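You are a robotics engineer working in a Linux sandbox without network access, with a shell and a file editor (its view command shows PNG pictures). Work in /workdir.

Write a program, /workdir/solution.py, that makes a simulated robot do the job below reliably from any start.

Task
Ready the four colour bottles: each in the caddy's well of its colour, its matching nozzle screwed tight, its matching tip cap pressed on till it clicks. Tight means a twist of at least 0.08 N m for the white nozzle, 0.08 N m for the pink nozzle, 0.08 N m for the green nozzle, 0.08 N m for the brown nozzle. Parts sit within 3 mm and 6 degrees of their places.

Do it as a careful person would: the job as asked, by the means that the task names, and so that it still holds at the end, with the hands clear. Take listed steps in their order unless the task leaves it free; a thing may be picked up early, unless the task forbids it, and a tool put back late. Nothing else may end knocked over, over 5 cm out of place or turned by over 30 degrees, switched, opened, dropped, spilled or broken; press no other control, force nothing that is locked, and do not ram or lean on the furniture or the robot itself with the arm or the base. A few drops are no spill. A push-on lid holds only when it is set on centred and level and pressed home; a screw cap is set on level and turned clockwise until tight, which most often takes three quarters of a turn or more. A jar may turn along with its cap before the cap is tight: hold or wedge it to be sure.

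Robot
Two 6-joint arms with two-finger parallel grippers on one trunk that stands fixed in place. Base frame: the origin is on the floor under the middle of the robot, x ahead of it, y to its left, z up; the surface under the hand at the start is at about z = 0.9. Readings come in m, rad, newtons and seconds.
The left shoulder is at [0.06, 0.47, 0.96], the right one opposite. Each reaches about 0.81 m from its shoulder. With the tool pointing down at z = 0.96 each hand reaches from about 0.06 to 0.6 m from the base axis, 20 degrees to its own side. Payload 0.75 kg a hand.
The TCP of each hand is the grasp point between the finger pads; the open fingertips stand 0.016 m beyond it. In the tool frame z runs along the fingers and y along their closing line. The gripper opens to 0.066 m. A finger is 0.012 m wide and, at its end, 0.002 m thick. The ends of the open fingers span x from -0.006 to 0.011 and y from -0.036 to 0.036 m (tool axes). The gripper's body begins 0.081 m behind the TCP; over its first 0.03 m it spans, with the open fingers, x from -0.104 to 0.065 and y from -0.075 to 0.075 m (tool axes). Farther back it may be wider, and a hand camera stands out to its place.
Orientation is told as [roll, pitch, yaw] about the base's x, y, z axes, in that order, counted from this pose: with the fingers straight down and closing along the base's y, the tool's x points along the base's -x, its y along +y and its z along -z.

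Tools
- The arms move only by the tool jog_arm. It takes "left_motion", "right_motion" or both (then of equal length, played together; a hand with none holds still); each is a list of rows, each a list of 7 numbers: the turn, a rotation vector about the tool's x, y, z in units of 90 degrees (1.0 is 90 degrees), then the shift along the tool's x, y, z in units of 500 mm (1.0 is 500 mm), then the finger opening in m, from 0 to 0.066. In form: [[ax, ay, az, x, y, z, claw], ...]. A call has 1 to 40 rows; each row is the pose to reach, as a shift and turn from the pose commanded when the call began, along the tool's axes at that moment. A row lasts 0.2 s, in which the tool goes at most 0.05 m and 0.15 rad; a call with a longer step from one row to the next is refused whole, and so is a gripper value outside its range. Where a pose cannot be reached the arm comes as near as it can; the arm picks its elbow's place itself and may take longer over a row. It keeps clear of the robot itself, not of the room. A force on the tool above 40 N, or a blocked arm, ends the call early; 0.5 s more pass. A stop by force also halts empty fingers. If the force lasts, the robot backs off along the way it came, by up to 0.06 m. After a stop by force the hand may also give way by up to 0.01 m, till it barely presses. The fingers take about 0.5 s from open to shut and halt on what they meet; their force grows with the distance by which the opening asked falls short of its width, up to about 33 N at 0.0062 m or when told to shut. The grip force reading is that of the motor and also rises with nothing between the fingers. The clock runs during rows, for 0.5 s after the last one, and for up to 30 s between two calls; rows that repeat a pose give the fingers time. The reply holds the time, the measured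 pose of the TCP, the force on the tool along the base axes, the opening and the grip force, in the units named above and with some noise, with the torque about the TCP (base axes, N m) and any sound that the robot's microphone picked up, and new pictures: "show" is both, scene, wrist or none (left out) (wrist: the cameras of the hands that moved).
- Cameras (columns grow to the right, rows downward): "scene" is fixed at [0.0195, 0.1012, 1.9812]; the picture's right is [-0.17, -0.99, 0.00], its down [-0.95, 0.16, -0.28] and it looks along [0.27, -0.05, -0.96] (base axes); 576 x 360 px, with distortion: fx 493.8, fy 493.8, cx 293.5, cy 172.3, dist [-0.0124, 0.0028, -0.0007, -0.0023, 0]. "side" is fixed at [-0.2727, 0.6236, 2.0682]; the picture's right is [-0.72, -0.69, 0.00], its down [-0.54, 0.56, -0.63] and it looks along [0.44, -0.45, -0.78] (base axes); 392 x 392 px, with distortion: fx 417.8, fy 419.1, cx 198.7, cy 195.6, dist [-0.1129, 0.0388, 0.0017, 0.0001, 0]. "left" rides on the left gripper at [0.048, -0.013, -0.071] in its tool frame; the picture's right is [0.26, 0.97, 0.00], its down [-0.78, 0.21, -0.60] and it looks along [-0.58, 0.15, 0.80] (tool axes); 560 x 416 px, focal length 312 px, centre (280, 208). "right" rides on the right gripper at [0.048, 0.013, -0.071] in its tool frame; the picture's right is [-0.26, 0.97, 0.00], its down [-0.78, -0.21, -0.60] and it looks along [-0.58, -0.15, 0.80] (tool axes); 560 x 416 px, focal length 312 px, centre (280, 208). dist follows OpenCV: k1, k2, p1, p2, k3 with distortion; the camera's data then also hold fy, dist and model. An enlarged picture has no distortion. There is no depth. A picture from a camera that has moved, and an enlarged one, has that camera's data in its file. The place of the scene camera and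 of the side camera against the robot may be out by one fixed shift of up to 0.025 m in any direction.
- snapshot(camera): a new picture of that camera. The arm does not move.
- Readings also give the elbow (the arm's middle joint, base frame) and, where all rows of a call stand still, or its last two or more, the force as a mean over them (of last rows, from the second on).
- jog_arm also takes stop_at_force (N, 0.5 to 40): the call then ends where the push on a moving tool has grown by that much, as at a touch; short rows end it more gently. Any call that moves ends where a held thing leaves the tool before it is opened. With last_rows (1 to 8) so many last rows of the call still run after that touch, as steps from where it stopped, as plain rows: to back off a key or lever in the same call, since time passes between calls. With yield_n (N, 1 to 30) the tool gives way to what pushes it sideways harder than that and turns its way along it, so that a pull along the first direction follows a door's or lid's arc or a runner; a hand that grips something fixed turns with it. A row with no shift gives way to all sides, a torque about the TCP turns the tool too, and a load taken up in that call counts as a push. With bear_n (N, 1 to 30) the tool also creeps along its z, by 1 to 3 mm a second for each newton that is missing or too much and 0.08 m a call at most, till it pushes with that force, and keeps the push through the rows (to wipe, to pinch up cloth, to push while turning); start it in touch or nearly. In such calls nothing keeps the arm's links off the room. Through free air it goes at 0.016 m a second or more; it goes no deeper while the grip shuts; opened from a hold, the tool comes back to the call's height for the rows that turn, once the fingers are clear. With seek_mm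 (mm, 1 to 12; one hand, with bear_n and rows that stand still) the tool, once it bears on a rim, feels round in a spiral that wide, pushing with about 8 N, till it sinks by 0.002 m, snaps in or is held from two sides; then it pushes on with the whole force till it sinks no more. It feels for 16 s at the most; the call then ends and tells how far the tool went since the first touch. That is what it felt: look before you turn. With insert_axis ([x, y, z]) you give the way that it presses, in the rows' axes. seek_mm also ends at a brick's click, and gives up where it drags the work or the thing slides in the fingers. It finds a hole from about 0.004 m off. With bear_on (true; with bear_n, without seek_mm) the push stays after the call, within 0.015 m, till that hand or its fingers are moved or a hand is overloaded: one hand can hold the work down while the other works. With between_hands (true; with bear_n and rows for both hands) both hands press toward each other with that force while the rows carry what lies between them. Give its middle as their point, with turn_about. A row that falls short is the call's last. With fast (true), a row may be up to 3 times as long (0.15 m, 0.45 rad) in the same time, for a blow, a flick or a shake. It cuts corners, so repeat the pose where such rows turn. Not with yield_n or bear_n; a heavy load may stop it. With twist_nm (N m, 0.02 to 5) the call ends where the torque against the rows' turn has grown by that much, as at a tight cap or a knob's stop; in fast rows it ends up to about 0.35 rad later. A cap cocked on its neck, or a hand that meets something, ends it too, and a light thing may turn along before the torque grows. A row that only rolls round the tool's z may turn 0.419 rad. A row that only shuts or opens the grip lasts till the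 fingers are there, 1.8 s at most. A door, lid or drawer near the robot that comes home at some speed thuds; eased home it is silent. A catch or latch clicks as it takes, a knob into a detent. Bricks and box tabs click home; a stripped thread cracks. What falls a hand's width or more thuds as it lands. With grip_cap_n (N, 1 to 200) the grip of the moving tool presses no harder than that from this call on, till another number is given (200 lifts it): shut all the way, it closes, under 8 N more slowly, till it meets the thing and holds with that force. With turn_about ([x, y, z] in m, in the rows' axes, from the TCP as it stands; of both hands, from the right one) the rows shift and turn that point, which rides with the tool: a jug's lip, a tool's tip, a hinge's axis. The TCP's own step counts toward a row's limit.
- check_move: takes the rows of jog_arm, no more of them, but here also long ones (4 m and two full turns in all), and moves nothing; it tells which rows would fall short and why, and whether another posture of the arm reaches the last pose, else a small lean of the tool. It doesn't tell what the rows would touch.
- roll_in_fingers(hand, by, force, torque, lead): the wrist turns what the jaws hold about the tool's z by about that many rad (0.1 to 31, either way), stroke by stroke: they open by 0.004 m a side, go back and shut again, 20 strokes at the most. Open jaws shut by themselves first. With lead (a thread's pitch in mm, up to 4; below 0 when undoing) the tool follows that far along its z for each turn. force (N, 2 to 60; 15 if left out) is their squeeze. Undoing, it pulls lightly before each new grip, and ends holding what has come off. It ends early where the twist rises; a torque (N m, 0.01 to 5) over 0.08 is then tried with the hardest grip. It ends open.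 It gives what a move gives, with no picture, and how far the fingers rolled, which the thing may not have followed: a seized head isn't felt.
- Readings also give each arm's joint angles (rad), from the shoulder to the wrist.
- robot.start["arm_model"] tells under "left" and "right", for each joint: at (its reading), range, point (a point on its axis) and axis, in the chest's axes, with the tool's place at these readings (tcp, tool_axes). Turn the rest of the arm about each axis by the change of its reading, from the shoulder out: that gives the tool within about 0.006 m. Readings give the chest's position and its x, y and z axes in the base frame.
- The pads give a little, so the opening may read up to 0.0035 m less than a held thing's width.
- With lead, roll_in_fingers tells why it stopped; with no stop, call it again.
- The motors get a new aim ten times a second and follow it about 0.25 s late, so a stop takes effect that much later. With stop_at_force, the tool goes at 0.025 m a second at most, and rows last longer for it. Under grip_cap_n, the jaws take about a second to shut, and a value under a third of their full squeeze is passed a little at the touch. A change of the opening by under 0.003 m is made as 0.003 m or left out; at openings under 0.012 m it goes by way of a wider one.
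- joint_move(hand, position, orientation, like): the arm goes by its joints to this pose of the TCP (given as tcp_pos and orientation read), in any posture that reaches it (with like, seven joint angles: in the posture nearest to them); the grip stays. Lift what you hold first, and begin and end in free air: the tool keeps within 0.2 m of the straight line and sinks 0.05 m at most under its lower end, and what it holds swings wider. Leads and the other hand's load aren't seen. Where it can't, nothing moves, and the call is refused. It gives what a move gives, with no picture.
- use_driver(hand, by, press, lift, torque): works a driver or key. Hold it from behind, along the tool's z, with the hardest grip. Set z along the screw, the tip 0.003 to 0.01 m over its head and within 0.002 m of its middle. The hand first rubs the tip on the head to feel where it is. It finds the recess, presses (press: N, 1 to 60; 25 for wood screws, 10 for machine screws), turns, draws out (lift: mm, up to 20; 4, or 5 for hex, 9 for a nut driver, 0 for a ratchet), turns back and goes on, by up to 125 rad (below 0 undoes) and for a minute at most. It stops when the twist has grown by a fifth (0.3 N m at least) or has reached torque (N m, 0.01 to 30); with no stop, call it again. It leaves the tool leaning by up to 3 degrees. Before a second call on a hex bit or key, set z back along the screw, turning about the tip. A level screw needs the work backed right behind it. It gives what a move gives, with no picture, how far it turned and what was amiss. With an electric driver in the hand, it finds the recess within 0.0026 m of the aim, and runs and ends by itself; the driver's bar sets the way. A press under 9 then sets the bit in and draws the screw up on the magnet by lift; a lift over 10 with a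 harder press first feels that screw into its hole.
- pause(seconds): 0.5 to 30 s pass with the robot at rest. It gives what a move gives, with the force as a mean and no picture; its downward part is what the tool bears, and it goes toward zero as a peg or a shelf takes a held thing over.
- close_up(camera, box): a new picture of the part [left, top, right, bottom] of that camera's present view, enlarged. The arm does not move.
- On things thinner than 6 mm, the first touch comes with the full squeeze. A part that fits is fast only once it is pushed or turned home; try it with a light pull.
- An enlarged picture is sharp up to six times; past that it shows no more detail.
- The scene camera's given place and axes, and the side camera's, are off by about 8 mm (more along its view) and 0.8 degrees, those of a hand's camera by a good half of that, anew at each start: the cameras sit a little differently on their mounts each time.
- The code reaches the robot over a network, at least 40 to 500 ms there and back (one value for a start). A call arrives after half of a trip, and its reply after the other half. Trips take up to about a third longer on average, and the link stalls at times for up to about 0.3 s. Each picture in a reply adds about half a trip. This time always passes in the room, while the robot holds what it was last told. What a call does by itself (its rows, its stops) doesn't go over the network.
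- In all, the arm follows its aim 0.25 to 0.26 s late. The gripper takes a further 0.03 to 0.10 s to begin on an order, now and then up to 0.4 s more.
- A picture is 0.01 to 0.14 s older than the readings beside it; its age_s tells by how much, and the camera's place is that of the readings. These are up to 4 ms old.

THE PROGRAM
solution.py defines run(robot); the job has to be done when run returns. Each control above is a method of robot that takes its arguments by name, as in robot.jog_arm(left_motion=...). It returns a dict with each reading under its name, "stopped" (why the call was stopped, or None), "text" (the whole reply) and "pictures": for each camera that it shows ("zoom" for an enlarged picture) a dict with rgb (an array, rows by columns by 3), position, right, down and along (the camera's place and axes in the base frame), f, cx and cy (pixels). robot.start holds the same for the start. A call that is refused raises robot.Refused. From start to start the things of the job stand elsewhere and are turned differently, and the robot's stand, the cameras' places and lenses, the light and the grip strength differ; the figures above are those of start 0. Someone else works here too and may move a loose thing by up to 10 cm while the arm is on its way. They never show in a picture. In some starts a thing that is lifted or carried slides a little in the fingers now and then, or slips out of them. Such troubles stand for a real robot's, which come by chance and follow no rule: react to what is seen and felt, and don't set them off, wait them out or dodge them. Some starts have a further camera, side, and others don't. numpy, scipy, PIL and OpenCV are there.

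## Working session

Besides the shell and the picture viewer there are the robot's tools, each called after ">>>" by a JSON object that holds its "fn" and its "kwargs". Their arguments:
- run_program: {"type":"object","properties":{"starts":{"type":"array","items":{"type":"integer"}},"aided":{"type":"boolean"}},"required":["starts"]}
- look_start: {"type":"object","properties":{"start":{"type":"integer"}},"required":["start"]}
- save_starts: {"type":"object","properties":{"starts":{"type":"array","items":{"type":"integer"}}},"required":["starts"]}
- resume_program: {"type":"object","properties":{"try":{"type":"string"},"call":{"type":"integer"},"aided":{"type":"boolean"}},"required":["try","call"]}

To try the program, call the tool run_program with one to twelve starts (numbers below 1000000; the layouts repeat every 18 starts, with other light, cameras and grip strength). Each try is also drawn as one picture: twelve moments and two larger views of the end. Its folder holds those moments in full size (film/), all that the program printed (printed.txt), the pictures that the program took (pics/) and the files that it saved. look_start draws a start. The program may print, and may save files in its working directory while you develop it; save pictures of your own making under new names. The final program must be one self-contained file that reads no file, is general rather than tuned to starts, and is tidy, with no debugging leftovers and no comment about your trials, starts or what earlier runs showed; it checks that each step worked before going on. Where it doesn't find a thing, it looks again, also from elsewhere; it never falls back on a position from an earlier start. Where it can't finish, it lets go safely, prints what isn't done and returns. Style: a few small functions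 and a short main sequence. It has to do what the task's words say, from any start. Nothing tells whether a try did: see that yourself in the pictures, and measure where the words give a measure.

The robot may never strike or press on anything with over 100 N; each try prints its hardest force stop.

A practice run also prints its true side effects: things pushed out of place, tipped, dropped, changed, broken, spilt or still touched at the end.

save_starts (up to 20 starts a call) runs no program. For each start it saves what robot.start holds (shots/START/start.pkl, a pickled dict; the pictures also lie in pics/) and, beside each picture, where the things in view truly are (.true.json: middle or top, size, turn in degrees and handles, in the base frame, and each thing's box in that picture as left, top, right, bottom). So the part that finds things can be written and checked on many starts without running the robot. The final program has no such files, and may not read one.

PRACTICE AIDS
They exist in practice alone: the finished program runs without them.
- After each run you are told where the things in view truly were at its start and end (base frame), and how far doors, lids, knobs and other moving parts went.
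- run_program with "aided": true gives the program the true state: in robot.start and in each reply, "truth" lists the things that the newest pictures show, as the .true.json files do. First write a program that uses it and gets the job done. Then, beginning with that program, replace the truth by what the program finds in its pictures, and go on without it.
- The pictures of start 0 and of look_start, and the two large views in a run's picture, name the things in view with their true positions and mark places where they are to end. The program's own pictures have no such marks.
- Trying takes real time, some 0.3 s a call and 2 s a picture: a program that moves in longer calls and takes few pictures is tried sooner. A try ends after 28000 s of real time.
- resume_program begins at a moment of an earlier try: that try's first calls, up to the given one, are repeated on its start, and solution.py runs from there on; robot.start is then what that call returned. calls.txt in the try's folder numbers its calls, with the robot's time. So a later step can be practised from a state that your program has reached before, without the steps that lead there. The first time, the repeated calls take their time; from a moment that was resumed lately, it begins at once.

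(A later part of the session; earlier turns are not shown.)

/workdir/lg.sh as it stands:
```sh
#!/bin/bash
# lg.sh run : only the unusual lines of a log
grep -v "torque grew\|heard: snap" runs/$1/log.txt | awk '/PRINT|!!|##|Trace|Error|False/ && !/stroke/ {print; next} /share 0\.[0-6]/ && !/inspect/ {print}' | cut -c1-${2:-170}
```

>>> {"fn": "run_program", "kwargs": {"starts": [1,2,3,5,6,7,10,11,12,14,15,16], "aided": true}}

```text
start 1: the program ran to its end; ended at 1225 s after 636 calls; force stops 0; side effects: none; picture: runs/052_start1/film.png
truly, at the start (base frame, m): colour caddy middle [0.39, 0.0, 0.921], turned -90.0 degrees; white squeeze bottle middle [0.398, 0.238, 0.967], turned -103.0 degrees; pink squeeze bottle middle [0.308, 0.243, 0.967], turned -95.0 degrees; green squeeze bottle middle [0.309, 0.309, 0.967], turned -20.0 degrees; brown squeeze bottle middle [0.389, 0.331, 0.967], turned -71.0 degrees; white nozzle middle [0.398, -0.322, 0.93], turned -82.0 degrees; pink nozzle middle [0.382, -0.192, 0.923], turned -56.0 degrees; green nozzle middle [0.284, 0.09, 0.915], turned 98.0 degrees; brown nozzle middle [0.384, -0.273, 0.93], turned -82.0 degrees; white tip cap middle [0.348, -0.278, 0.914], turned -75.0 degrees; pink tip cap middle [0.316, -0.021, 0.906], turned -9.0 degrees; green tip cap middle [0.293, -0.151, 0.906], turned 123.0 degrees; brown tip cap middle [0.288, -0.322, 0.915], turned 49.0 degrees; nozzle board middle [0.355, -0.302, 0.907], turned -82.0 degrees; bottle board middle [0.355, 0.286, 0.904], turned -93.0 degrees; colour bottle leaflet middle [0.578, -0.007, 1.033], turned -86.0 degrees
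truly, at the end (base frame, m): colour caddy middle [0.39, 0.0, 0.921], turned -90.0 degrees; white squeeze bottle middle [0.396, 0.102, 0.971], turned -169.0 degrees; pink squeeze bottle middle [0.397, 0.034, 0.971], turned -140.0 degrees; green squeeze bottle middle [0.396, -0.034, 0.971], turned -15.0 degrees; brown squeeze bottle middle [0.397, -0.102, 0.971], turned -65.0 degrees; white nozzle middle [0.396, 0.102, 1.041], turned 136.0 degrees; pink nozzle middle [0.397, 0.034, 1.041], turned -39.0 degrees; green nozzle middle [0.396, -0.034, 1.041], turned -56.0 degrees; brown nozzle middle [0.397, -0.102, 1.041], turned 154.0 degrees; white tip cap middle [0.396, 0.102, 1.062], turned 163.0 degrees; pink tip cap middle [0.397, 0.034, 1.062], turned -166.0 degrees; green tip cap middle [0.396, -0.034, 1.062], turned 165.0 degrees; brown tip cap middle [0.397, -0.102, 1.062], turned 136.0 degrees; nozzle cap middle [0.554, -0.532, 1.061], turned -70.0 degrees; nozzle board middle [0.355, -0.302, 0.907], turned -82.0 degrees; bottle board middle [0.355, 0.286, 0.904], turned -93.0 degrees
truly, parts that move: digital scale tare button slides from 0 (shut) to 2 (open) mm: -0 at the start, -0 to -0 on the way, -0 at the end
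undone: []

start 2: the program ran to its end; ended at 1581 s after 782 calls; force stops 0; side effects: none; picture: runs/052_start2/film.png
truly, at the start (base frame, m): colour caddy middle [0.361, 0.069, 0.921], turned 87.0 degrees; white squeeze bottle middle [0.4, 0.29, 0.967], turned -100.0 degrees; pink squeeze bottle middle [0.31, 0.29, 0.967], turned -92.0 degrees; green squeeze bottle middle [0.31, 0.38, 0.967], turned -84.0 degrees; brown squeeze bottle middle [0.4, 0.38, 0.967], turned -76.0 degrees; white nozzle middle [0.395, -0.26, 0.93], turned -90.0 degrees; pink nozzle middle [0.506, -0.206, 0.915], turned 105.0 degrees; green nozzle middle [0.261, 0.009, 0.915], turned -166.0 degrees; brown nozzle middle [0.387, -0.21, 0.93], turned -90.0 degrees; white tip cap middle [0.36, -0.27, 0.914], turned -124.0 degrees; pink tip cap middle [0.257, -0.383, 0.906], turned -121.0 degrees; green tip cap middle [0.471, -0.31, 0.906], turned 132.0 degrees; brown tip cap middle [0.316, -0.242, 0.914], turned -138.0 degrees; nozzle board middle [0.355, -0.235, 0.907], turned -90.0 degrees; colour bottle leaflet middle [0.578, 0.055, 1.033], turned -93.0 degrees; bottle board middle [0.355, 0.335, 0.904], turned -90.0 degrees
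truly, at the end (base frame, m): colour caddy middle [0.361, 0.069, 0.921], turned 87.0 degrees; white squeeze bottle middle [0.349, -0.032, 0.971], turned 25.0 degrees; pink squeeze bottle middle [0.352, 0.035, 0.971], turned -125.0 degrees; green squeeze bottle middle [0.356, 0.103, 0.971], turned -95.0 degrees; brown squeeze bottle middle [0.359, 0.172, 0.971], turned -7.0 degrees; white nozzle middle [0.349, -0.032, 1.041], turned -83.0 degrees; pink nozzle middle [0.352, 0.035, 1.041], turned 22.0 degrees; green nozzle middle [0.356, 0.103, 1.041], turned -171.0 degrees; brown nozzle middle [0.359, 0.172, 1.041], turned -156.0 degrees; white tip cap middle [0.349, -0.032, 1.062], turned 49.0 degrees; pink tip cap middle [0.352, 0.035, 1.062], turned -149.0 degrees; green tip cap middle [0.356, 0.103, 1.062], turned -149.0 degrees; brown tip cap middle [0.359, 0.172, 1.062], turned -161.0 degrees; nozzle cap middle [0.554, -0.482, 1.061], turned -70.0 degrees; bottle board middle [0.355, 0.335, 0.904], turned -90.0 degrees; titanium dioxide bottle middle [0.554, -0.482, 0.975], turned -70.0 degrees
truly, parts that move: digital scale tare button slides from 0 (shut) to 2 (open) mm: -0 at the start, -0 to -0 on the way, -0 at the end
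undone: []

start 3: the program ran to its end; ended at 1625 s after 681 calls; force stops 0; side effects: none; picture: runs/052_start3/film.png
truly, at the start (base frame, m): colour caddy middle [0.408, -0.085, 0.921], turned -93.0 degrees; white squeeze bottle middle [0.4, 0.14, 0.967], turned -100.0 degrees; pink squeeze bottle middle [0.31, 0.14, 0.967], turned -92.0 degrees; green squeeze bottle middle [0.31, 0.23, 0.967], turned -84.0 degrees; brown squeeze bottle middle [0.4, 0.23, 0.967], turned -76.0 degrees; white nozzle middle [0.384, -0.42, 0.93], turned -89.0 degrees; pink nozzle middle [0.487, -0.391, 0.915], turned -178.0 degrees; green nozzle middle [0.286, -0.179, 0.915], turned -122.0 degrees; brown nozzle middle [0.376, -0.37, 0.93], turned -89.0 degrees; white tip cap middle [0.336, -0.366, 0.914], turned 92.0 degrees; pink tip cap middle [0.298, -0.106, 0.906], turned 144.0 degrees; green tip cap middle [0.42, -0.616, 0.906], turned -5.0 degrees; brown tip cap middle [0.331, -0.429, 0.914], turned 33.0 degrees; nozzle board middle [0.344, -0.395, 0.907], turned -89.0 degrees; digital scale tare button middle [0.544, 0.38, 0.919], slid to -0.0 (shut 0.0, open 0.002); digital scale middle [0.63, 0.435, 0.909], turned -90.0 degrees
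truly, at the end (base frame, m): colour caddy middle [0.407, -0.086, 0.921], turned -93.0 degrees; white squeeze bottle middle [0.42, 0.016, 0.971], turned -109.0 degrees; pink squeeze bottle middle [0.415, -0.052, 0.971], turned -72.0 degrees; green squeeze bottle middle [0.413, -0.121, 0.971], turned -172.0 degrees; brown squeeze bottle middle [0.408, -0.188, 0.971], turned -50.0 degrees; white nozzle middle [0.42, 0.016, 1.041], turned -145.0 degrees; pink nozzle middle [0.415, -0.052, 1.041], turned 2.0 degrees; green nozzle middle [0.413, -0.121, 1.041], turned -123.0 degrees; brown nozzle middle [0.408, -0.188, 1.041], turned -88.0 degrees; white tip cap middle [0.42, 0.016, 1.062], turned -167.0 degrees; pink tip cap middle [0.415, -0.052, 1.062], turned 166.0 degrees; green tip cap middle [0.413, -0.121, 1.062], turned 167.0 degrees; brown tip cap middle [0.408, -0.188, 1.062], turned -102.0 degrees; nozzle board middle [0.344, -0.395, 0.907], turned -89.0 degrees; nozzle cap middle [0.554, -0.632, 1.061], turned -70.0 degrees; titanium dioxide bottle middle [0.554, -0.632, 0.975], turned -70.0 degrees
truly, parts that move: digital scale tare button slides from 0 (shut) to 2 (open) mm: -0 at the start, -0 to -0 on the way, -0 at the end
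undone: []

start 5: the program ran to its end; ended at 1350 s after 694 calls; force stops 0; side effects: none; picture: runs/052_start5/film.png
truly, at the start (base frame, m): colour caddy middle [0.433, -0.052, 0.921], turned -82.0 degrees; white squeeze bottle middle [0.43, 0.197, 0.967], turned 90.0 degrees; pink squeeze bottle middle [0.36, 0.19, 0.967], turned -92.0 degrees; green squeeze bottle middle [0.363, 0.261, 0.967], turned 31.0 degrees; brown squeeze bottle middle [0.45, 0.28, 0.967], turned -76.0 degrees; white nozzle middle [0.445, -0.36, 0.93], turned -90.0 degrees; pink nozzle middle [0.548, -0.319, 0.915], turned 167.0 degrees; green nozzle middle [0.543, -0.443, 0.915], turned -61.0 degrees; brown nozzle middle [0.437, -0.31, 0.93], turned -90.0 degrees; white tip cap middle [0.358, -0.351, 0.914], turned -176.0 degrees; pink tip cap middle [0.313, 0.01, 0.906], turned 110.0 degrees; green tip cap middle [0.43, -0.525, 0.906], turned 26.0 degrees; brown tip cap middle [0.395, -0.327, 0.914], turned 18.0 degrees; nozzle board middle [0.405, -0.335, 0.907], turned -90.0 degrees; bottle board middle [0.405, 0.235, 0.904], turned -90.0 degrees; digital scale tare button middle [0.594, 0.43, 0.919], slid to -0.0 (shut 0.0, open 0.002)
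truly, at the end (base frame, m): colour caddy middle [0.433, -0.052, 0.921], turned -82.0 degrees; white squeeze bottle middle [0.426, 0.05, 0.971], turned 168.0 degrees; pink squeeze bottle middle [0.435, -0.018, 0.971], turned 127.0 degrees; green squeeze bottle middle [0.445, -0.084, 0.971], turned 81.0 degrees; brown squeeze bottle middle [0.454, -0.152, 0.971], turned -67.0 degrees; white nozzle middle [0.426, 0.05, 1.041], turned 115.0 degrees; pink nozzle middle [0.435, -0.018, 1.041], turned -82.0 degrees; green nozzle middle [0.445, -0.084, 1.041], turned -19.0 degrees; brown nozzle middle [0.454, -0.152, 1.041], turned -141.0 degrees; white tip cap middle [0.426, 0.05, 1.062], turned -178.0 degrees; pink tip cap middle [0.435, -0.018, 1.062], turned -180.0 degrees; brown tip cap middle [0.454, -0.152, 1.062], turned 178.0 degrees; nozzle board middle [0.405, -0.335, 0.907], turned -90.0 degrees; nozzle cap middle [0.604, -0.582, 1.061], turned -70.0 degrees; bottle board middle [0.405, 0.235, 0.904], turned -90.0 degrees; titanium dioxide bottle middle [0.604, -0.582, 0.975], turned -70.0 degrees
truly, parts that move: digital scale tare button slides from 0 (shut) to 2 (open) mm: -0 at the start, -0 to -0 on the way, -0 at the end
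undone: []

start 6: the program ran to its end; ended at 1485 s after 746 calls; force stops 0; side effects: none; picture: runs/052_start6/film.png
truly, at the start (base frame, m): colour caddy middle [0.47, -0.023, 0.921], turned -92.0 degrees; white squeeze bottle middle [0.5, 0.19, 0.967], turned -100.0 degrees; pink squeeze bottle middle [0.41, 0.19, 0.967], turned -92.0 degrees; green squeeze bottle middle [0.41, 0.28, 0.967], turned -84.0 degrees; brown squeeze bottle middle [0.5, 0.28, 0.967], turned -76.0 degrees; white nozzle middle [0.495, -0.36, 0.93], turned -90.0 degrees; pink nozzle middle [0.388, -0.246, 0.923], turned -17.0 degrees; green nozzle middle [0.53, -0.232, 0.923], turned 56.0 degrees; brown nozzle middle [0.487, -0.31, 0.93], turned -90.0 degrees; white tip cap middle [0.451, -0.327, 0.914], turned 115.0 degrees; pink tip cap middle [0.371, -0.154, 0.906], turned 105.0 degrees; green tip cap middle [0.347, -0.352, 0.906], turned -34.0 degrees; brown tip cap middle [0.429, -0.366, 0.914], turned 102.0 degrees; nozzle board middle [0.455, -0.335, 0.907], turned -90.0 degrees; bottle board middle [0.455, 0.235, 0.904], turned -90.0 degrees; colour bottle leaflet middle [0.68, -0.025, 1.033], turned -86.0 degrees
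truly, at the end (base frame, m): colour caddy middle [0.47, -0.024, 0.921], turned -92.0 degrees; white squeeze bottle middle [0.48, 0.079, 0.971], turned 65.0 degrees; pink squeeze bottle middle [0.478, 0.011, 0.971], turned -58.0 degrees; green squeeze bottle middle [0.476, -0.057, 0.971], turned -89.0 degrees; brown squeeze bottle middle [0.473, -0.126, 0.971], turned -52.0 degrees; white nozzle middle [0.48, 0.079, 1.041], turned -125.0 degrees; pink nozzle middle [0.478, 0.011, 1.041], turned -3.0 degrees; green nozzle middle [0.476, -0.057, 1.041], turned 2.0 degrees; brown nozzle middle [0.473, -0.126, 1.041], turned -130.0 degrees; white tip cap middle [0.48, 0.079, 1.062], turned -152.0 degrees; pink tip cap middle [0.478, 0.011, 1.062], turned -163.0 degrees; green tip cap middle [0.476, -0.057, 1.062], turned -178.0 degrees; brown tip cap middle [0.473, -0.126, 1.062], turned -72.0 degrees; nozzle board middle [0.455, -0.335, 0.907], turned -90.0 degrees; bottle board middle [0.455, 0.235, 0.904], turned -90.0 degrees; nozzle cap middle [0.654, -0.582, 1.061], turned -70.0 degrees
truly, parts that move: digital scale tare button slides from 0 (shut) to 2 (open) mm: -0 at the start, -0 to -0 on the way, -0 at the end
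undone: []

start 7: the program ran to its end; ended at 1223 s after 596 calls; force stops 0; side effects: none; picture: runs/052_start7/film.png
truly, at the start (base frame, m): colour caddy middle [0.343, -0.007, 0.921], turned 63.0 degrees; white squeeze bottle middle [0.4, 0.24, 0.967], turned -100.0 degrees; pink squeeze bottle middle [0.31, 0.24, 0.967], turned -92.0 degrees; green squeeze bottle middle [0.31, 0.33, 0.967], turned -84.0 degrees; brown squeeze bottle middle [0.4, 0.33, 0.967], turned -76.0 degrees; white nozzle middle [0.395, -0.31, 0.93], turned -90.0 degrees; pink nozzle middle [0.297, -0.446, 0.915], turned 92.0 degrees; green nozzle middle [0.395, -0.21, 0.93], turned -90.0 degrees; brown nozzle middle [0.387, -0.26, 0.93], turned -90.0 degrees; white tip cap middle [0.315, -0.26, 0.917], turned -90.0 degrees; pink tip cap middle [0.402, -0.35, 0.914], turned -96.0 degrees; green tip cap middle [0.551, -0.256, 0.906], turned -27.0 degrees; brown tip cap middle [0.346, -0.276, 0.914], turned 59.0 degrees; nozzle board middle [0.355, -0.285, 0.907], turned -90.0 degrees; bottle board middle [0.355, 0.285, 0.904], turned -90.0 degrees; digital scale tare button middle [0.544, 0.48, 0.919], slid to -0.0 (shut 0.0, open 0.002)
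truly, at the end (base frame, m): colour caddy middle [0.343, -0.007, 0.921], turned 63.0 degrees; white squeeze bottle middle [0.29, -0.094, 0.971], turned -140.0 degrees; pink squeeze bottle middle [0.322, -0.033, 0.971], turned 92.0 degrees; green squeeze bottle middle [0.352, 0.026, 0.971], turned -113.0 degrees; brown squeeze bottle middle [0.384, 0.088, 0.971], turned -107.0 degrees; white nozzle middle [0.29, -0.094, 1.041], turned -136.0 degrees; pink nozzle middle [0.322, -0.033, 1.041], turned -56.0 degrees; green nozzle middle [0.352, 0.026, 1.041], turned 156.0 degrees; brown nozzle middle [0.384, 0.088, 1.041], turned 155.0 degrees; white tip cap middle [0.29, -0.094, 1.062], turned 67.0 degrees; pink tip cap middle [0.322, -0.033, 1.062], turned 157.0 degrees; green tip cap middle [0.352, 0.026, 1.062], turned -145.0 degrees; brown tip cap middle [0.384, 0.088, 1.062], turned -154.0 degrees; nozzle cap middle [0.554, -0.532, 1.061], turned -70.0 degrees; bottle board middle [0.355, 0.285, 0.904], turned -90.0 degrees; nozzle board middle [0.354, -0.286, 0.907], turned -90.0 degrees
truly, parts that move: digital scale tare button slides from 0 (shut) to 2 (open) mm: -0 at the start, -0 to -0 on the way, -0 at the end
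undone: []

start 10: the program ran to its end; ended at 3443 s after 1863 calls; force stops 0; side effects: none; picture: runs/052_start10/film.png
truly, at the start (base frame, m): colour caddy middle [0.424, -0.042, 0.921], turned -92.0 degrees; white squeeze bottle middle [0.45, 0.19, 0.967], turned -100.0 degrees; pink squeeze bottle middle [0.36, 0.19, 0.967], turned -92.0 degrees; green squeeze bottle middle [0.365, 0.266, 0.967], turned 54.0 degrees; brown squeeze bottle middle [0.439, 0.257, 0.967], turned 107.0 degrees; white nozzle middle [0.372, -0.357, 0.923], turned 89.0 degrees; pink nozzle middle [0.326, -0.299, 0.923], turned 142.0 degrees; green nozzle middle [0.497, -0.333, 0.915], turned -131.0 degrees; brown nozzle middle [0.437, -0.31, 0.93], turned -90.0 degrees; white tip cap middle [0.396, -0.293, 0.914], turned -35.0 degrees; pink tip cap middle [0.297, -0.386, 0.906], turned -28.0 degrees; green tip cap middle [0.541, -0.277, 0.906], turned -111.0 degrees; brown tip cap middle [0.408, -0.359, 0.914], turned 81.0 degrees; nozzle board middle [0.405, -0.335, 0.907], turned -90.0 degrees; bottle board middle [0.405, 0.235, 0.904], turned -90.0 degrees; digital scale tare button middle [0.594, 0.43, 0.919], slid to -0.0 (shut 0.0, open 0.002)
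truly, at the end (base frame, m): colour caddy middle [0.42, -0.043, 0.921], turned -94.0 degrees; white squeeze bottle middle [0.433, 0.058, 0.971], turned -147.0 degrees; pink squeeze bottle middle [0.428, -0.01, 0.971], turned 42.0 degrees; green squeeze bottle middle [0.424, -0.077, 0.971], turned 14.0 degrees; brown squeeze bottle middle [0.42, -0.145, 0.971], turned 155.0 degrees; white nozzle middle [0.433, 0.058, 1.041], turned 0.0 degrees; pink nozzle middle [0.428, -0.01, 1.041], turned 167.0 degrees; green nozzle middle [0.424, -0.077, 1.041], turned -58.0 degrees; brown nozzle middle [0.437, -0.31, 0.93], turned -90.0 degrees; white tip cap middle [0.395, -0.294, 0.915], turned -130.0 degrees; pink tip cap middle [0.297, -0.386, 0.906], turned -28.0 degrees; green tip cap middle [0.424, -0.077, 1.062], turned -64.0 degrees; brown tip cap middle [0.407, -0.359, 0.915], turned 179.0 degrees; colour bottle leaflet middle [0.638, -0.024, 1.033], turned -90.0 degrees; nozzle board middle [0.405, -0.335, 0.907], turned -90.0 degrees; bottle board middle [0.405, 0.235, 0.904], turned -90.0 degrees
truly, parts that move: digital scale tare button slides from 0 (shut) to 2 (open) mm: -0 at the start, -0 to -0 on the way, -0 at the end
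CRASH at 1863
undone: ['white nozzle', 'white tip cap', 'pink nozzle', 'pink tip cap', 'brown bottle', 'brown nozzle', 'brown tip cap']

start 11: the program ran to its end; ended at 1349 s after 636 calls; force stops 0; side effects: none; picture: runs/052_start11/film.png
truly, at the start (base frame, m): colour caddy middle [0.396, 0.075, 0.921], turned -88.0 degrees; white squeeze bottle middle [0.4, 0.29, 0.967], turned -100.0 degrees; pink squeeze bottle middle [0.31, 0.29, 0.967], turned -92.0 degrees; green squeeze bottle middle [0.31, 0.38, 0.967], turned -84.0 degrees; brown squeeze bottle middle [0.4, 0.38, 0.967], turned -76.0 degrees; white nozzle middle [0.395, -0.26, 0.93], turned -90.0 degrees; pink nozzle middle [0.509, -0.383, 0.915], turned 179.0 degrees; green nozzle middle [0.513, -0.229, 0.915], turned -82.0 degrees; brown nozzle middle [0.387, -0.21, 0.93], turned -90.0 degrees; white tip cap middle [0.315, -0.21, 0.917], turned -90.0 degrees; pink tip cap middle [0.277, 0.021, 0.906], turned 106.0 degrees; green tip cap middle [0.28, -0.426, 0.906], turned 12.0 degrees; brown tip cap middle [0.315, -0.26, 0.917], turned -90.0 degrees; nozzle board middle [0.355, -0.235, 0.907], turned -90.0 degrees; colour bottle leaflet middle [0.576, 0.053, 1.033], turned -91.0 degrees; bottle board middle [0.355, 0.335, 0.904], turned -90.0 degrees
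truly, at the end (base frame, m): colour caddy middle [0.395, 0.074, 0.921], turned -88.0 degrees; white squeeze bottle middle [0.399, 0.176, 0.971], turned 161.0 degrees; pink squeeze bottle middle [0.402, 0.108, 0.971], turned -115.0 degrees; green squeeze bottle middle [0.404, 0.041, 0.971], turned 163.0 degrees; brown squeeze bottle middle [0.406, -0.028, 0.971], turned -132.0 degrees; white nozzle middle [0.399, 0.176, 1.041], turned 135.0 degrees; pink nozzle middle [0.402, 0.108, 1.041], turned -11.0 degrees; green nozzle middle [0.404, 0.041, 1.041], turned -146.0 degrees; brown nozzle middle [0.406, -0.028, 1.041], turned 155.0 degrees; white tip cap middle [0.399, 0.176, 1.062], turned -57.0 degrees; pink tip cap middle [0.402, 0.108, 1.062], turned -163.0 degrees; green tip cap middle [0.404, 0.041, 1.062], turned -178.0 degrees; brown tip cap middle [0.406, -0.028, 1.062], turned -167.0 degrees; nozzle cap middle [0.554, -0.482, 1.061], turned -70.0 degrees; bottle board middle [0.355, 0.335, 0.904], turned -90.0 degrees; titanium dioxide bottle middle [0.554, -0.482, 0.975], turned -70.0 degrees
truly, parts that move: digital scale tare button slides from 0 (shut) to 2 (open) mm: -0 at the start, -0 to -0 on the way, -0 at the end
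undone: []

start 12: the program ran to its end; ended at 1535 s after 821 calls; force stops 0; side effects: none; picture: runs/052_start12/film.png
truly, at the start (base frame, m): colour caddy middle [0.493, 0.004, 0.921], turned -97.0 degrees; white squeeze bottle middle [0.5, 0.24, 0.967], turned -100.0 degrees; pink squeeze bottle middle [0.41, 0.24, 0.967], turned -92.0 degrees; green squeeze bottle middle [0.41, 0.33, 0.967], turned -84.0 degrees; brown squeeze bottle middle [0.481, 0.313, 0.967], turned -158.0 degrees; white nozzle middle [0.495, -0.31, 0.93], turned -90.0 degrees; pink nozzle middle [0.496, -0.211, 0.923], turned -140.0 degrees; green nozzle middle [0.522, -0.501, 0.915], turned 23.0 degrees; brown nozzle middle [0.487, -0.26, 0.93], turned -90.0 degrees; white tip cap middle [0.415, -0.26, 0.917], turned -90.0 degrees; pink tip cap middle [0.385, 0.156, 0.906], turned 150.0 degrees; green tip cap middle [0.577, -0.41, 0.906], turned -105.0 degrees; brown tip cap middle [0.439, -0.311, 0.914], turned 62.0 degrees; nozzle board middle [0.455, -0.285, 0.907], turned -90.0 degrees; bottle board middle [0.455, 0.285, 0.904], turned -90.0 degrees; colour bottle leaflet middle [0.686, -0.013, 1.033], turned -91.0 degrees
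truly, at the end (base frame, m): colour caddy middle [0.492, 0.004, 0.921], turned -97.0 degrees; white squeeze bottle middle [0.513, 0.104, 0.971], turned -111.0 degrees; pink squeeze bottle middle [0.504, 0.037, 0.971], turned 101.0 degrees; green squeeze bottle middle [0.495, -0.03, 0.971], turned -54.0 degrees; brown squeeze bottle middle [0.486, -0.098, 0.971], turned -116.0 degrees; white nozzle middle [0.513, 0.104, 1.041], turned 173.0 degrees; pink nozzle middle [0.504, 0.037, 1.041], turned -105.0 degrees; green nozzle middle [0.495, -0.03, 1.041], turned 15.0 degrees; brown nozzle middle [0.486, -0.098, 1.041], turned 21.0 degrees; white tip cap middle [0.513, 0.104, 1.062], turned -93.0 degrees; pink tip cap middle [0.504, 0.037, 1.062], turned 83.0 degrees; green tip cap middle [0.495, -0.03, 1.062], turned 81.0 degrees; brown tip cap middle [0.486, -0.098, 1.062], turned -104.0 degrees; bottle board middle [0.455, 0.285, 0.904], turned -90.0 degrees; nozzle board middle [0.454, -0.287, 0.907], turned -89.0 degrees; nozzle cap middle [0.654, -0.532, 1.061], turned -70.0 degrees
truly, parts that move: digital scale tare button slides from 0 (shut) to 2 (open) mm: -0 at the start, -0 to -0 on the way, -0 at the end
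undone: []

start 14: the program ran to its end; ended at 1195 s after 601 calls; force stops 0; side effects: none; picture: runs/052_start14/film.png
truly, at the start (base frame, m): colour caddy middle [0.348, -0.09, 0.921], turned -86.0 degrees; white squeeze bottle middle [0.38, 0.159, 0.967], turned -84.0 degrees; pink squeeze bottle middle [0.31, 0.14, 0.967], turned -92.0 degrees; green squeeze bottle middle [0.31, 0.23, 0.967], turned -84.0 degrees; brown squeeze bottle middle [0.4, 0.23, 0.967], turned -76.0 degrees; white nozzle middle [0.341, -0.439, 0.923], turned -115.0 degrees; pink nozzle middle [0.428, -0.307, 0.923], turned -173.0 degrees; green nozzle middle [0.277, -0.417, 0.911], turned -16.0 degrees; brown nozzle middle [0.403, -0.37, 0.93], turned -93.0 degrees; white tip cap middle [0.329, -0.355, 0.914], turned -109.0 degrees; pink tip cap middle [0.266, -0.172, 0.906], turned 180.0 degrees; green tip cap middle [0.34, -0.493, 0.914], turned -143.0 degrees; brown tip cap middle [0.366, -0.364, 0.914], turned 164.0 degrees; nozzle board middle [0.37, -0.394, 0.907], turned -93.0 degrees; digital scale tare button middle [0.544, 0.38, 0.919], slid to -0.0 (shut 0.0, open 0.002); bottle board middle [0.355, 0.185, 0.904], turned -90.0 degrees
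truly, at the end (base frame, m): colour caddy middle [0.348, -0.091, 0.921], turned -86.0 degrees; white squeeze bottle middle [0.348, 0.012, 0.971], turned 103.0 degrees; pink squeeze bottle middle [0.352, -0.056, 0.971], turned -124.0 degrees; green squeeze bottle middle [0.357, -0.125, 0.971], turned -47.0 degrees; brown squeeze bottle middle [0.362, -0.193, 0.971], turned -88.0 degrees; white nozzle middle [0.348, 0.012, 1.041], turned -157.0 degrees; pink nozzle middle [0.352, -0.056, 1.041], turned -14.0 degrees; green nozzle middle [0.357, -0.125, 1.041], turned 111.0 degrees; brown nozzle middle [0.362, -0.193, 1.041], turned -13.0 degrees; white tip cap middle [0.348, 0.012, 1.062], turned -136.0 degrees; pink tip cap middle [0.352, -0.056, 1.062], turned 165.0 degrees; green tip cap middle [0.357, -0.125, 1.062], turned 157.0 degrees; brown tip cap middle [0.362, -0.193, 1.062], turned -83.0 degrees; nozzle board middle [0.37, -0.393, 0.907], turned -93.0 degrees; nozzle cap middle [0.554, -0.632, 1.061], turned -70.0 degrees; digital scale tare button middle [0.544, 0.38, 0.919], slid to -0.0 (shut 0.0, open 0.002)
truly, parts that move: digital scale tare button slides from 0 (shut) to 2 (open) mm: -0 at the start, -0 to -0 on the way, -0 at the end
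undone: []

start 15: the program ran to its end; ended at 1587 s after 767 calls; force stops 0; side effects: none; picture: runs/052_start15/film.png
truly, at the start (base frame, m): colour caddy middle [0.397, 0.111, 0.921], turned -88.0 degrees; white squeeze bottle middle [0.4, 0.34, 0.967], turned -100.0 degrees; pink squeeze bottle middle [0.31, 0.34, 0.967], turned -92.0 degrees; green squeeze bottle middle [0.31, 0.43, 0.967], turned -84.0 degrees; brown squeeze bottle middle [0.4, 0.43, 0.967], turned -76.0 degrees; white nozzle middle [0.395, -0.21, 0.93], turned -90.0 degrees; pink nozzle middle [0.39, -0.352, 0.911], turned 21.0 degrees; green nozzle middle [0.474, -0.201, 0.915], turned -68.0 degrees; brown nozzle middle [0.387, -0.16, 0.93], turned -90.0 degrees; white tip cap middle [0.315, -0.172, 0.914], turned 90.0 degrees; pink tip cap middle [0.301, 0.057, 0.906], turned 58.0 degrees; green tip cap middle [0.299, -0.033, 0.906], turned -35.0 degrees; brown tip cap middle [0.349, -0.224, 0.914], turned 74.0 degrees; nozzle board middle [0.355, -0.185, 0.907], turned -90.0 degrees; colour bottle leaflet middle [0.577, 0.089, 1.033], turned -85.0 degrees; bottle board middle [0.355, 0.385, 0.904], turned -90.0 degrees
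truly, at the end (base frame, m): colour caddy middle [0.396, 0.11, 0.921], turned -89.0 degrees; white squeeze bottle middle [0.4, 0.213, 0.971], turned 30.0 degrees; pink squeeze bottle middle [0.402, 0.143, 0.971], turned -30.0 degrees; green squeeze bottle middle [0.404, 0.077, 0.971], turned -25.0 degrees; brown squeeze bottle middle [0.406, 0.009, 0.971], turned -157.0 degrees; white nozzle middle [0.4, 0.213, 1.041], turned 38.0 degrees; pink nozzle middle [0.402, 0.143, 1.041], turned 89.0 degrees; green nozzle middle [0.404, 0.077, 1.041], turned 165.0 degrees; brown nozzle middle [0.406, 0.009, 1.041], turned 163.0 degrees; white tip cap middle [0.4, 0.213, 1.062], turned -168.0 degrees; pink tip cap middle [0.402, 0.143, 1.062], turned -162.0 degrees; green tip cap middle [0.404, 0.077, 1.062], turned -166.0 degrees; brown tip cap middle [0.406, 0.009, 1.062], turned -78.0 degrees; bottle board middle [0.355, 0.385, 0.904], turned -90.0 degrees; nozzle cap middle [0.554, -0.432, 1.061], turned -70.0 degrees; titanium dioxide bottle middle [0.554, -0.432, 0.975], turned -70.0 degrees
truly, parts that move: digital scale tare button slides from 0 (shut) to 2 (open) mm: -0 at the start, -0 to -0 on the way, -0 at the end
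undone: []

start 16: the program ran to its end; ended at 1236 s after 629 calls; force stops 0; side effects: none; picture: runs/052_start16/film.png
truly, at the start (base frame, m): colour caddy middle [0.375, 0.003, 0.921], turned -104.0 degrees; white squeeze bottle middle [0.399, 0.243, 0.967], turned -98.0 degrees; pink squeeze bottle middle [0.309, 0.24, 0.967], turned -90.0 degrees; green squeeze bottle middle [0.305, 0.33, 0.967], turned -82.0 degrees; brown squeeze bottle middle [0.395, 0.333, 0.967], turned -74.0 degrees; white nozzle middle [0.401, -0.309, 0.93], turned -89.0 degrees; pink nozzle middle [0.246, -0.269, 0.915], turned -22.0 degrees; green nozzle middle [0.363, -0.497, 0.915], turned -142.0 degrees; brown nozzle middle [0.393, -0.259, 0.93], turned -89.0 degrees; white tip cap middle [0.321, -0.26, 0.917], turned -89.0 degrees; pink tip cap middle [0.532, -0.314, 0.906], turned 105.0 degrees; green tip cap middle [0.248, -0.19, 0.907], turned 56.0 degrees; brown tip cap middle [0.321, -0.31, 0.917], turned -89.0 degrees; nozzle board middle [0.361, -0.284, 0.907], turned -89.0 degrees; digital scale tare button middle [0.544, 0.48, 0.919], slid to -0.0 (shut 0.0, open 0.002); bottle board middle [0.352, 0.286, 0.904], turned -88.0 degrees
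truly, at the end (base frame, m): colour caddy middle [0.374, 0.003, 0.921], turned -104.0 degrees; white squeeze bottle middle [0.405, 0.1, 0.971], turned -100.0 degrees; pink squeeze bottle middle [0.389, 0.034, 0.971], turned -121.0 degrees; green squeeze bottle middle [0.372, -0.032, 0.971], turned 168.0 degrees; brown squeeze bottle middle [0.356, -0.098, 0.971], turned -66.0 degrees; white nozzle middle [0.405, 0.1, 1.041], turned 68.0 degrees; pink nozzle middle [0.389, 0.034, 1.041], turned -15.0 degrees; green nozzle middle [0.372, -0.032, 1.041], turned -23.0 degrees; brown nozzle middle [0.356, -0.098, 1.041], turned -21.0 degrees; white tip cap middle [0.405, 0.1, 1.062], turned -149.0 degrees; pink tip cap middle [0.389, 0.034, 1.062], turned -178.0 degrees; green tip cap middle [0.372, -0.032, 1.062], turned 67.0 degrees; brown tip cap middle [0.356, -0.098, 1.062], turned -78.0 degrees; nozzle cap middle [0.554, -0.532, 1.061], turned -70.0 degrees; nozzle board middle [0.359, -0.285, 0.907], turned -89.0 degrees; bottle board middle [0.352, 0.286, 0.904], turned -88.0 degrees
truly, parts that move: digital scale tare button slides from 0 (shut) to 2 (open) mm: -0 at the start, -0 to -0 on the way, -0 at the end
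undone: []
```

```bash
cd /workdir; for s in 1 2 3 5 6 7 11 12 14 15 16; do echo "== $s"; ./lg.sh 052_start$s 150; done
```

```text
== 1
 286   576  observe green bottle share 0.63 moved [ 0.1 -0.1  0.1] 0.0deg est-truth [ 2.2 -2.9  0.6] z0.9710 tilt 0/0
 377   739  observe pink bottle share 0.13 moved [ 0.  -0.1  0.3] 0.1deg est-truth [ 2.1 -2.2  0.5] z0.9710 tilt 0/0
 636  1225  PRINT All four bottles are ready.
== 2
 129   309  !! jog_arm stopped in row 4 (left hand): the held thing left the tool; the commanded pose is now the measured one stopped in row 4 (left h
 129   309  PRINT the left arm was stopped in row 4 (left hand): the held thing left the tool; the commanded pose is now the measured one
 353   761  observe green bottle share 0.60 moved [ 0.4 -0.1  0.1] 0.1deg est-truth [1.5 3.  0.5] z0.9710 tilt 0/0
 524  1114  ## MOVED white tip cap [0.359, -0.27, 0.915] -> [0.331, -0.186, 0.915] tilt 90
 617  1290  PRINT the white nozzle is not tight yet
 731  1499  observe white tip cap share 0.02 moved [0.3 0.3 0. ] 0.8deg est-truth [ 30.5 -82.1  -0.5] z0.9150 tilt 90/90
 731  1499  PRINT the white tip cap is no longer where it was
 758  1541  pressed False right p [ 351.9  -42.7 1054.2] F [0.  0.3 1.7] M [ 0.03 -0.02 -0.09] w 11.8
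 782  1581  PRINT All four bottles are ready.
== 3
 368   926  PRINT the green nozzle is not tight yet
 409  1011  observe pink bottle share 0.63 moved [-0.7  0.1 -0.1] 0.2deg est-truth [-1.  -2.8  0.4] z0.9710 tilt 0/0
 440  1079    ## MOVED pink bottle [0.415, -0.053, 0.972] -> [0.414, -0.053, 0.979] tilt 3
 441  1081    ## MOVED pink bottle [0.414, -0.053, 0.979] -> [0.417, -0.052, 0.971] tilt 0
 681  1624  PRINT All four bottles are ready.
== 5
 603  1183  pressed False right p [ 436.2  -77.1 1054.8] F [-0.5 -2.9  4.4] M [-0.01 -0.03 -0.07] w 11.5
 694  1350  PRINT All four bottles are ready.
== 6
 526  1051  ## MOVED white bottle [0.48, 0.078, 0.977] -> [0.48, 0.078, 0.971] tilt 0
 610  1226  PRINT the white nozzle is not tight yet
 746  1485  PRINT All four bottles are ready.
== 7
 354   731  observe pink bottle share 0.57 moved [ 0.4  0.7 -0. ] 0.1deg est-truth [2.6 1.4 0.5] z0.9710 tilt 0/0
 596  1223  PRINT All four bottles are ready.
== 11
 293   643  observe green bottle share 0.63 moved [0.3 0.  0. ] 0.0deg est-truth [-1.6  0.4  0.5] z0.9710 tilt 0/0
 380   830  observe pink bottle share 0.60 moved [ 0.4 -0.5  0.3] 0.1deg est-truth [-0.6  1.1  0.5] z0.9710 tilt 0/0
 636  1349  PRINT All four bottles are ready.
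== 12
 308   603  observe green bottle share 0.53 moved [-0.3 -0.  -0.5] 0.1deg est-truth [-5.8  1.6  0.5] z0.9710 tilt 0/0
 396   767  observe pink bottle share 0.66 moved [-0.3 -1.  -0.1] 0.3deg est-truth [-5.6  1.3  0.4] z0.9710 tilt 0/0
 487   934  PRINT the pink nozzle is not tight yet
 659  1232  !! jog_arm stopped in row 21 (right hand): the held thing left the tool; the commanded pose is now the measured one heard: thud | stopped 
 659  1232  PRINT the right arm was stopped in row 21 (right hand): the held thing left the tool; the commanded pose is now the measured one
 705  1322  observe green tip cap share 0.68 moved [-0.2  0.9 -0.3] 0.1deg est-truth [-4.7  2.4 -0.8] z0.9100 tilt 0/0
 735  1375  observe pink tip cap share 0.16 moved [2.  1.1 0. ] 4.0deg est-truth [14.7 74.1 -0.5] z0.9070 tilt 90/90
 735  1375  PRINT the pink tip cap is no longer where it was
 821  1535  PRINT All four bottles are ready.
== 14
 206   427  observe brown nozzle share 0.00 moved [0. 0. 0.] 0.0deg est-truth [ 7.5 88.9  0.5] z0.9300 tilt 0/0
 206   427  PRINT the brown nozzle is no longer where it was
 289   579  observe green bottle share 0.33 moved [-0.3 -0.2  0.5] 0.2deg est-truth [ 0.8 -0.3  0.5] z0.9710 tilt 0/0
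 353   710  observe pink bottle share 0.67 moved [-0.3 -0.3  0.4] 0.1deg est-truth [-0.4  0.   0.9] z0.9710 tilt 0/0
 442   895    ## MOVED white bottle [0.348, 0.012, 0.977] -> [0.348, 0.011, 0.971] tilt 0
 601  1195  PRINT All four bottles are ready.
== 15
 376   808  PRINT the green nozzle is not tight yet
 439   933  observe pink bottle share 0.10 moved [-0.2  0.2  0.1] 0.2deg est-truth [-0.3  1.2  0.5] z0.9710 tilt 0/0
 509  1084  PRINT the pink nozzle is not tight yet
 767  1587  PRINT All four bottles are ready.
== 16
 145   326  observe green bottle share 0.67 moved [ 0.5 -0.3 -0.4] 0.1deg est-truth [-4.5  0.7  0.2] z0.9670 tilt 0/1
 373   750  observe pink bottle share 0.66 moved [-0.4 -0.8  0.1] 0.4deg est-truth [-7.1 -0.1  0.6] z0.9710 tilt 0/0
 458   914  ## MOVED white bottle [0.404, 0.101, 0.972] -> [0.404, 0.1, 0.978] tilt 1
 459   915  ## MOVED white bottle [0.404, 0.1, 0.978] -> [0.405, 0.1, 0.971] tilt 0
 540  1067  ## MOVED brown nozzle [0.35, -0.103, 1.042] -> [0.356, -0.098, 1.041] tilt 0
 625  1226  ## MOVED white bottle [0.402, 0.097, 0.982] -> [0.405, 0.1, 0.971] tilt 0
 625  1226  ## MOVED white nozzle [0.4, 0.094, 1.051] -> [0.405, 0.1, 1.041] tilt 0
 629  1236  PRINT All four bottles are ready.
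```

```bash
cd /workdir && ./lg.sh 052_start10 150 | head -90; tail -30 runs/052_start10/log.txt | cut -c1-170
```

```text
 219   414  PRINT the left arm cannot reach [ 0.423 -0.144  1.08 ]
 247   467  hold brown bottle share 0.68 moved [-2.1 -0.6  2.8] 2.1deg est-truth [-2.4 -7.1  1.4] z0.9910 tilt 1/4
 362   645  PRINT the brown bottle does not go into its place
 505   876  PRINT the brown bottle does not go into its place
 555   962  observe brown bottle share 0.49 moved [-1.5  0.7 -0.6] 2.1deg est-truth [ 6.8 -5.6  0.5] z0.9710 tilt 0/0
 559   975  observe brown bottle share 0.24 moved [-1.9  1.5 -0.2] 3.8deg est-truth [ 6.8 -5.6  0.5] z0.9710 tilt 0/0
 559   975  PRINT the brown bottle does not sit in its place
 633  1120  PRINT the brown bottle was not found
 703  1258  PRINT the brown bottle was not found
 773  1394  PRINT the brown bottle was not found
 773  1394  == saved seat brown bottle False
 968  1748  observe pink bottle share 0.15 moved [-0.2  0.2  0.2] 0.0deg est-truth [ 4.  -3.6  0.5] z0.9710 tilt 0/0
 975  1755  observe pink bottle share 0.43 moved [-2.5 -0.3  0.2] 0.5deg est-truth [ 4.  -3.6  0.5] z0.9710 tilt 0/0
1066  1925  PRINT the pink nozzle is not tight yet
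1067  1925  observe pink nozzle share 0.00 moved [0. 0. 0.] 0.0deg est-truth [ 4.  -2.6  4.1] z1.0410 tilt 0/0
1072  1941  observe pink nozzle share 0.61 moved [-0.7  0.3 -5.2] 10.7deg est-truth [ 3.3 -2.3 -1.1] z1.0410 tilt 0/11
1129  2045  PRINT the pink nozzle is not tight yet
1130  2045  observe pink nozzle share 0.00 moved [0. 0. 0.] 0.0deg est-truth [ 5.  -2.6  4.1] z1.0410 tilt 0/0
1135  2061  observe pink nozzle share 0.34 moved [-0.2  1.2 -0.7] 2.5deg est-truth [ 5.  -2.6  4.1] z1.0410 tilt 0/0
1135  2061  PRINT the pink nozzle does not sit in its place
1210  2212  PRINT the pink nozzle was not found
1288  2375  PRINT the pink nozzle was not found
1366  2537  PRINT the pink nozzle was not found
1444  2699  PRINT the pink nozzle was not found
1444  2699  == saved ready_nozzle pink nozzle False
1477  2774  observe white nozzle share 0.30 moved [ 2.4  2.3 -2.1] 0.2deg est-truth [ 1.3 -3.9  0.3] z1.0450 tilt 0/0
1548  2901  observe white nozzle share 0.23 moved [3.6 2.3 0.1] 0.3deg est-truth [ 0.3 -3.9 -0.4] z1.0410 tilt 0/0
1548  2901  PRINT the white nozzle is not tight yet
1549  2901  observe white nozzle share 0.47 moved [-0.   3.  -1.4] 4.3deg est-truth [ 0.7 -3.3  3.9] z1.0410 tilt 0/0
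1553  2912  observe white nozzle share 0.44 moved [-0.5  3.2  0.4] 0.7deg est-truth [ 0.5 -3.1  2.5] z1.0410 tilt 0/4
1595  2981  PRINT the white nozzle is not tight yet
1596  2981  observe white nozzle share 0.62 moved [ 1.2  4.2 -1.8] 3.7deg est-truth [0.9 1.9 2. ] z1.0410 tilt 0/4
1635  3050  PRINT the white nozzle is not tight yet
1680  3123  PRINT the white nozzle is not tight yet
1719  3190  PRINT the white nozzle is not tight yet
1765  3264  PRINT the white nozzle is not tight yet
1811  3337  PRINT the white nozzle is not tight yet
1811  3337  == saved ready_nozzle white nozzle False
1863  3443  Traceback (most recent call last):
TypeError: 'NoneType' object is not subscriptable
  File "solution.py", line 1692, in run
    try: _run(Spy(robot))
         ~~~~^^^^^^^^^^^^
  File "solution.py", line 1580, in run
    part.done = attempt(scene, step, part)
                ~~~~~~~^^^^^^^^^^^^^^^^^^^
  File "solution.py", line 1686, in attempt
    ok = _attempt(scene, step, *things, **k)
  File "solution.py", line 1560, in attempt
    step(scene, *things)
    ~~~~^^^^^^^^^^^^^^^^
  File "solution.py", line 1516, in ready_cap
    arm = bring(scene, part)
  File "solution.py", line 1366, in bring
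    arm, hold, rest = plan(scene, part)
                      ~~~~^^^^^^^^^^^^^
  File "solution.py", line 1626, in g
    try: r = f(*a, **k)
             ~^^^^^^^^^
  File "solution.py", line 995, in plan
    start, end = costs(scene, part, part.T, choices), costs(scene, part, scene.place_of(part), choices)
                                                                         ~~~~~~~~~~~~~~^^^^^^
  File "solution.py", line 877, in place_of
    else apply(part.seat.T, UP * part.seat.shape.length))
         ~~~~~^^^^^^^^^^^^^^^^^^^^^^^^^^^^^^^^^^^^^^^^^^
  File "solution.py", line 51, in apply
    return np.asarray(points) @ T[:3, :3].T + T[:3, 3]
                                ~^^^^^^^^
TypeError: 'NoneType' object is not subscriptable
```

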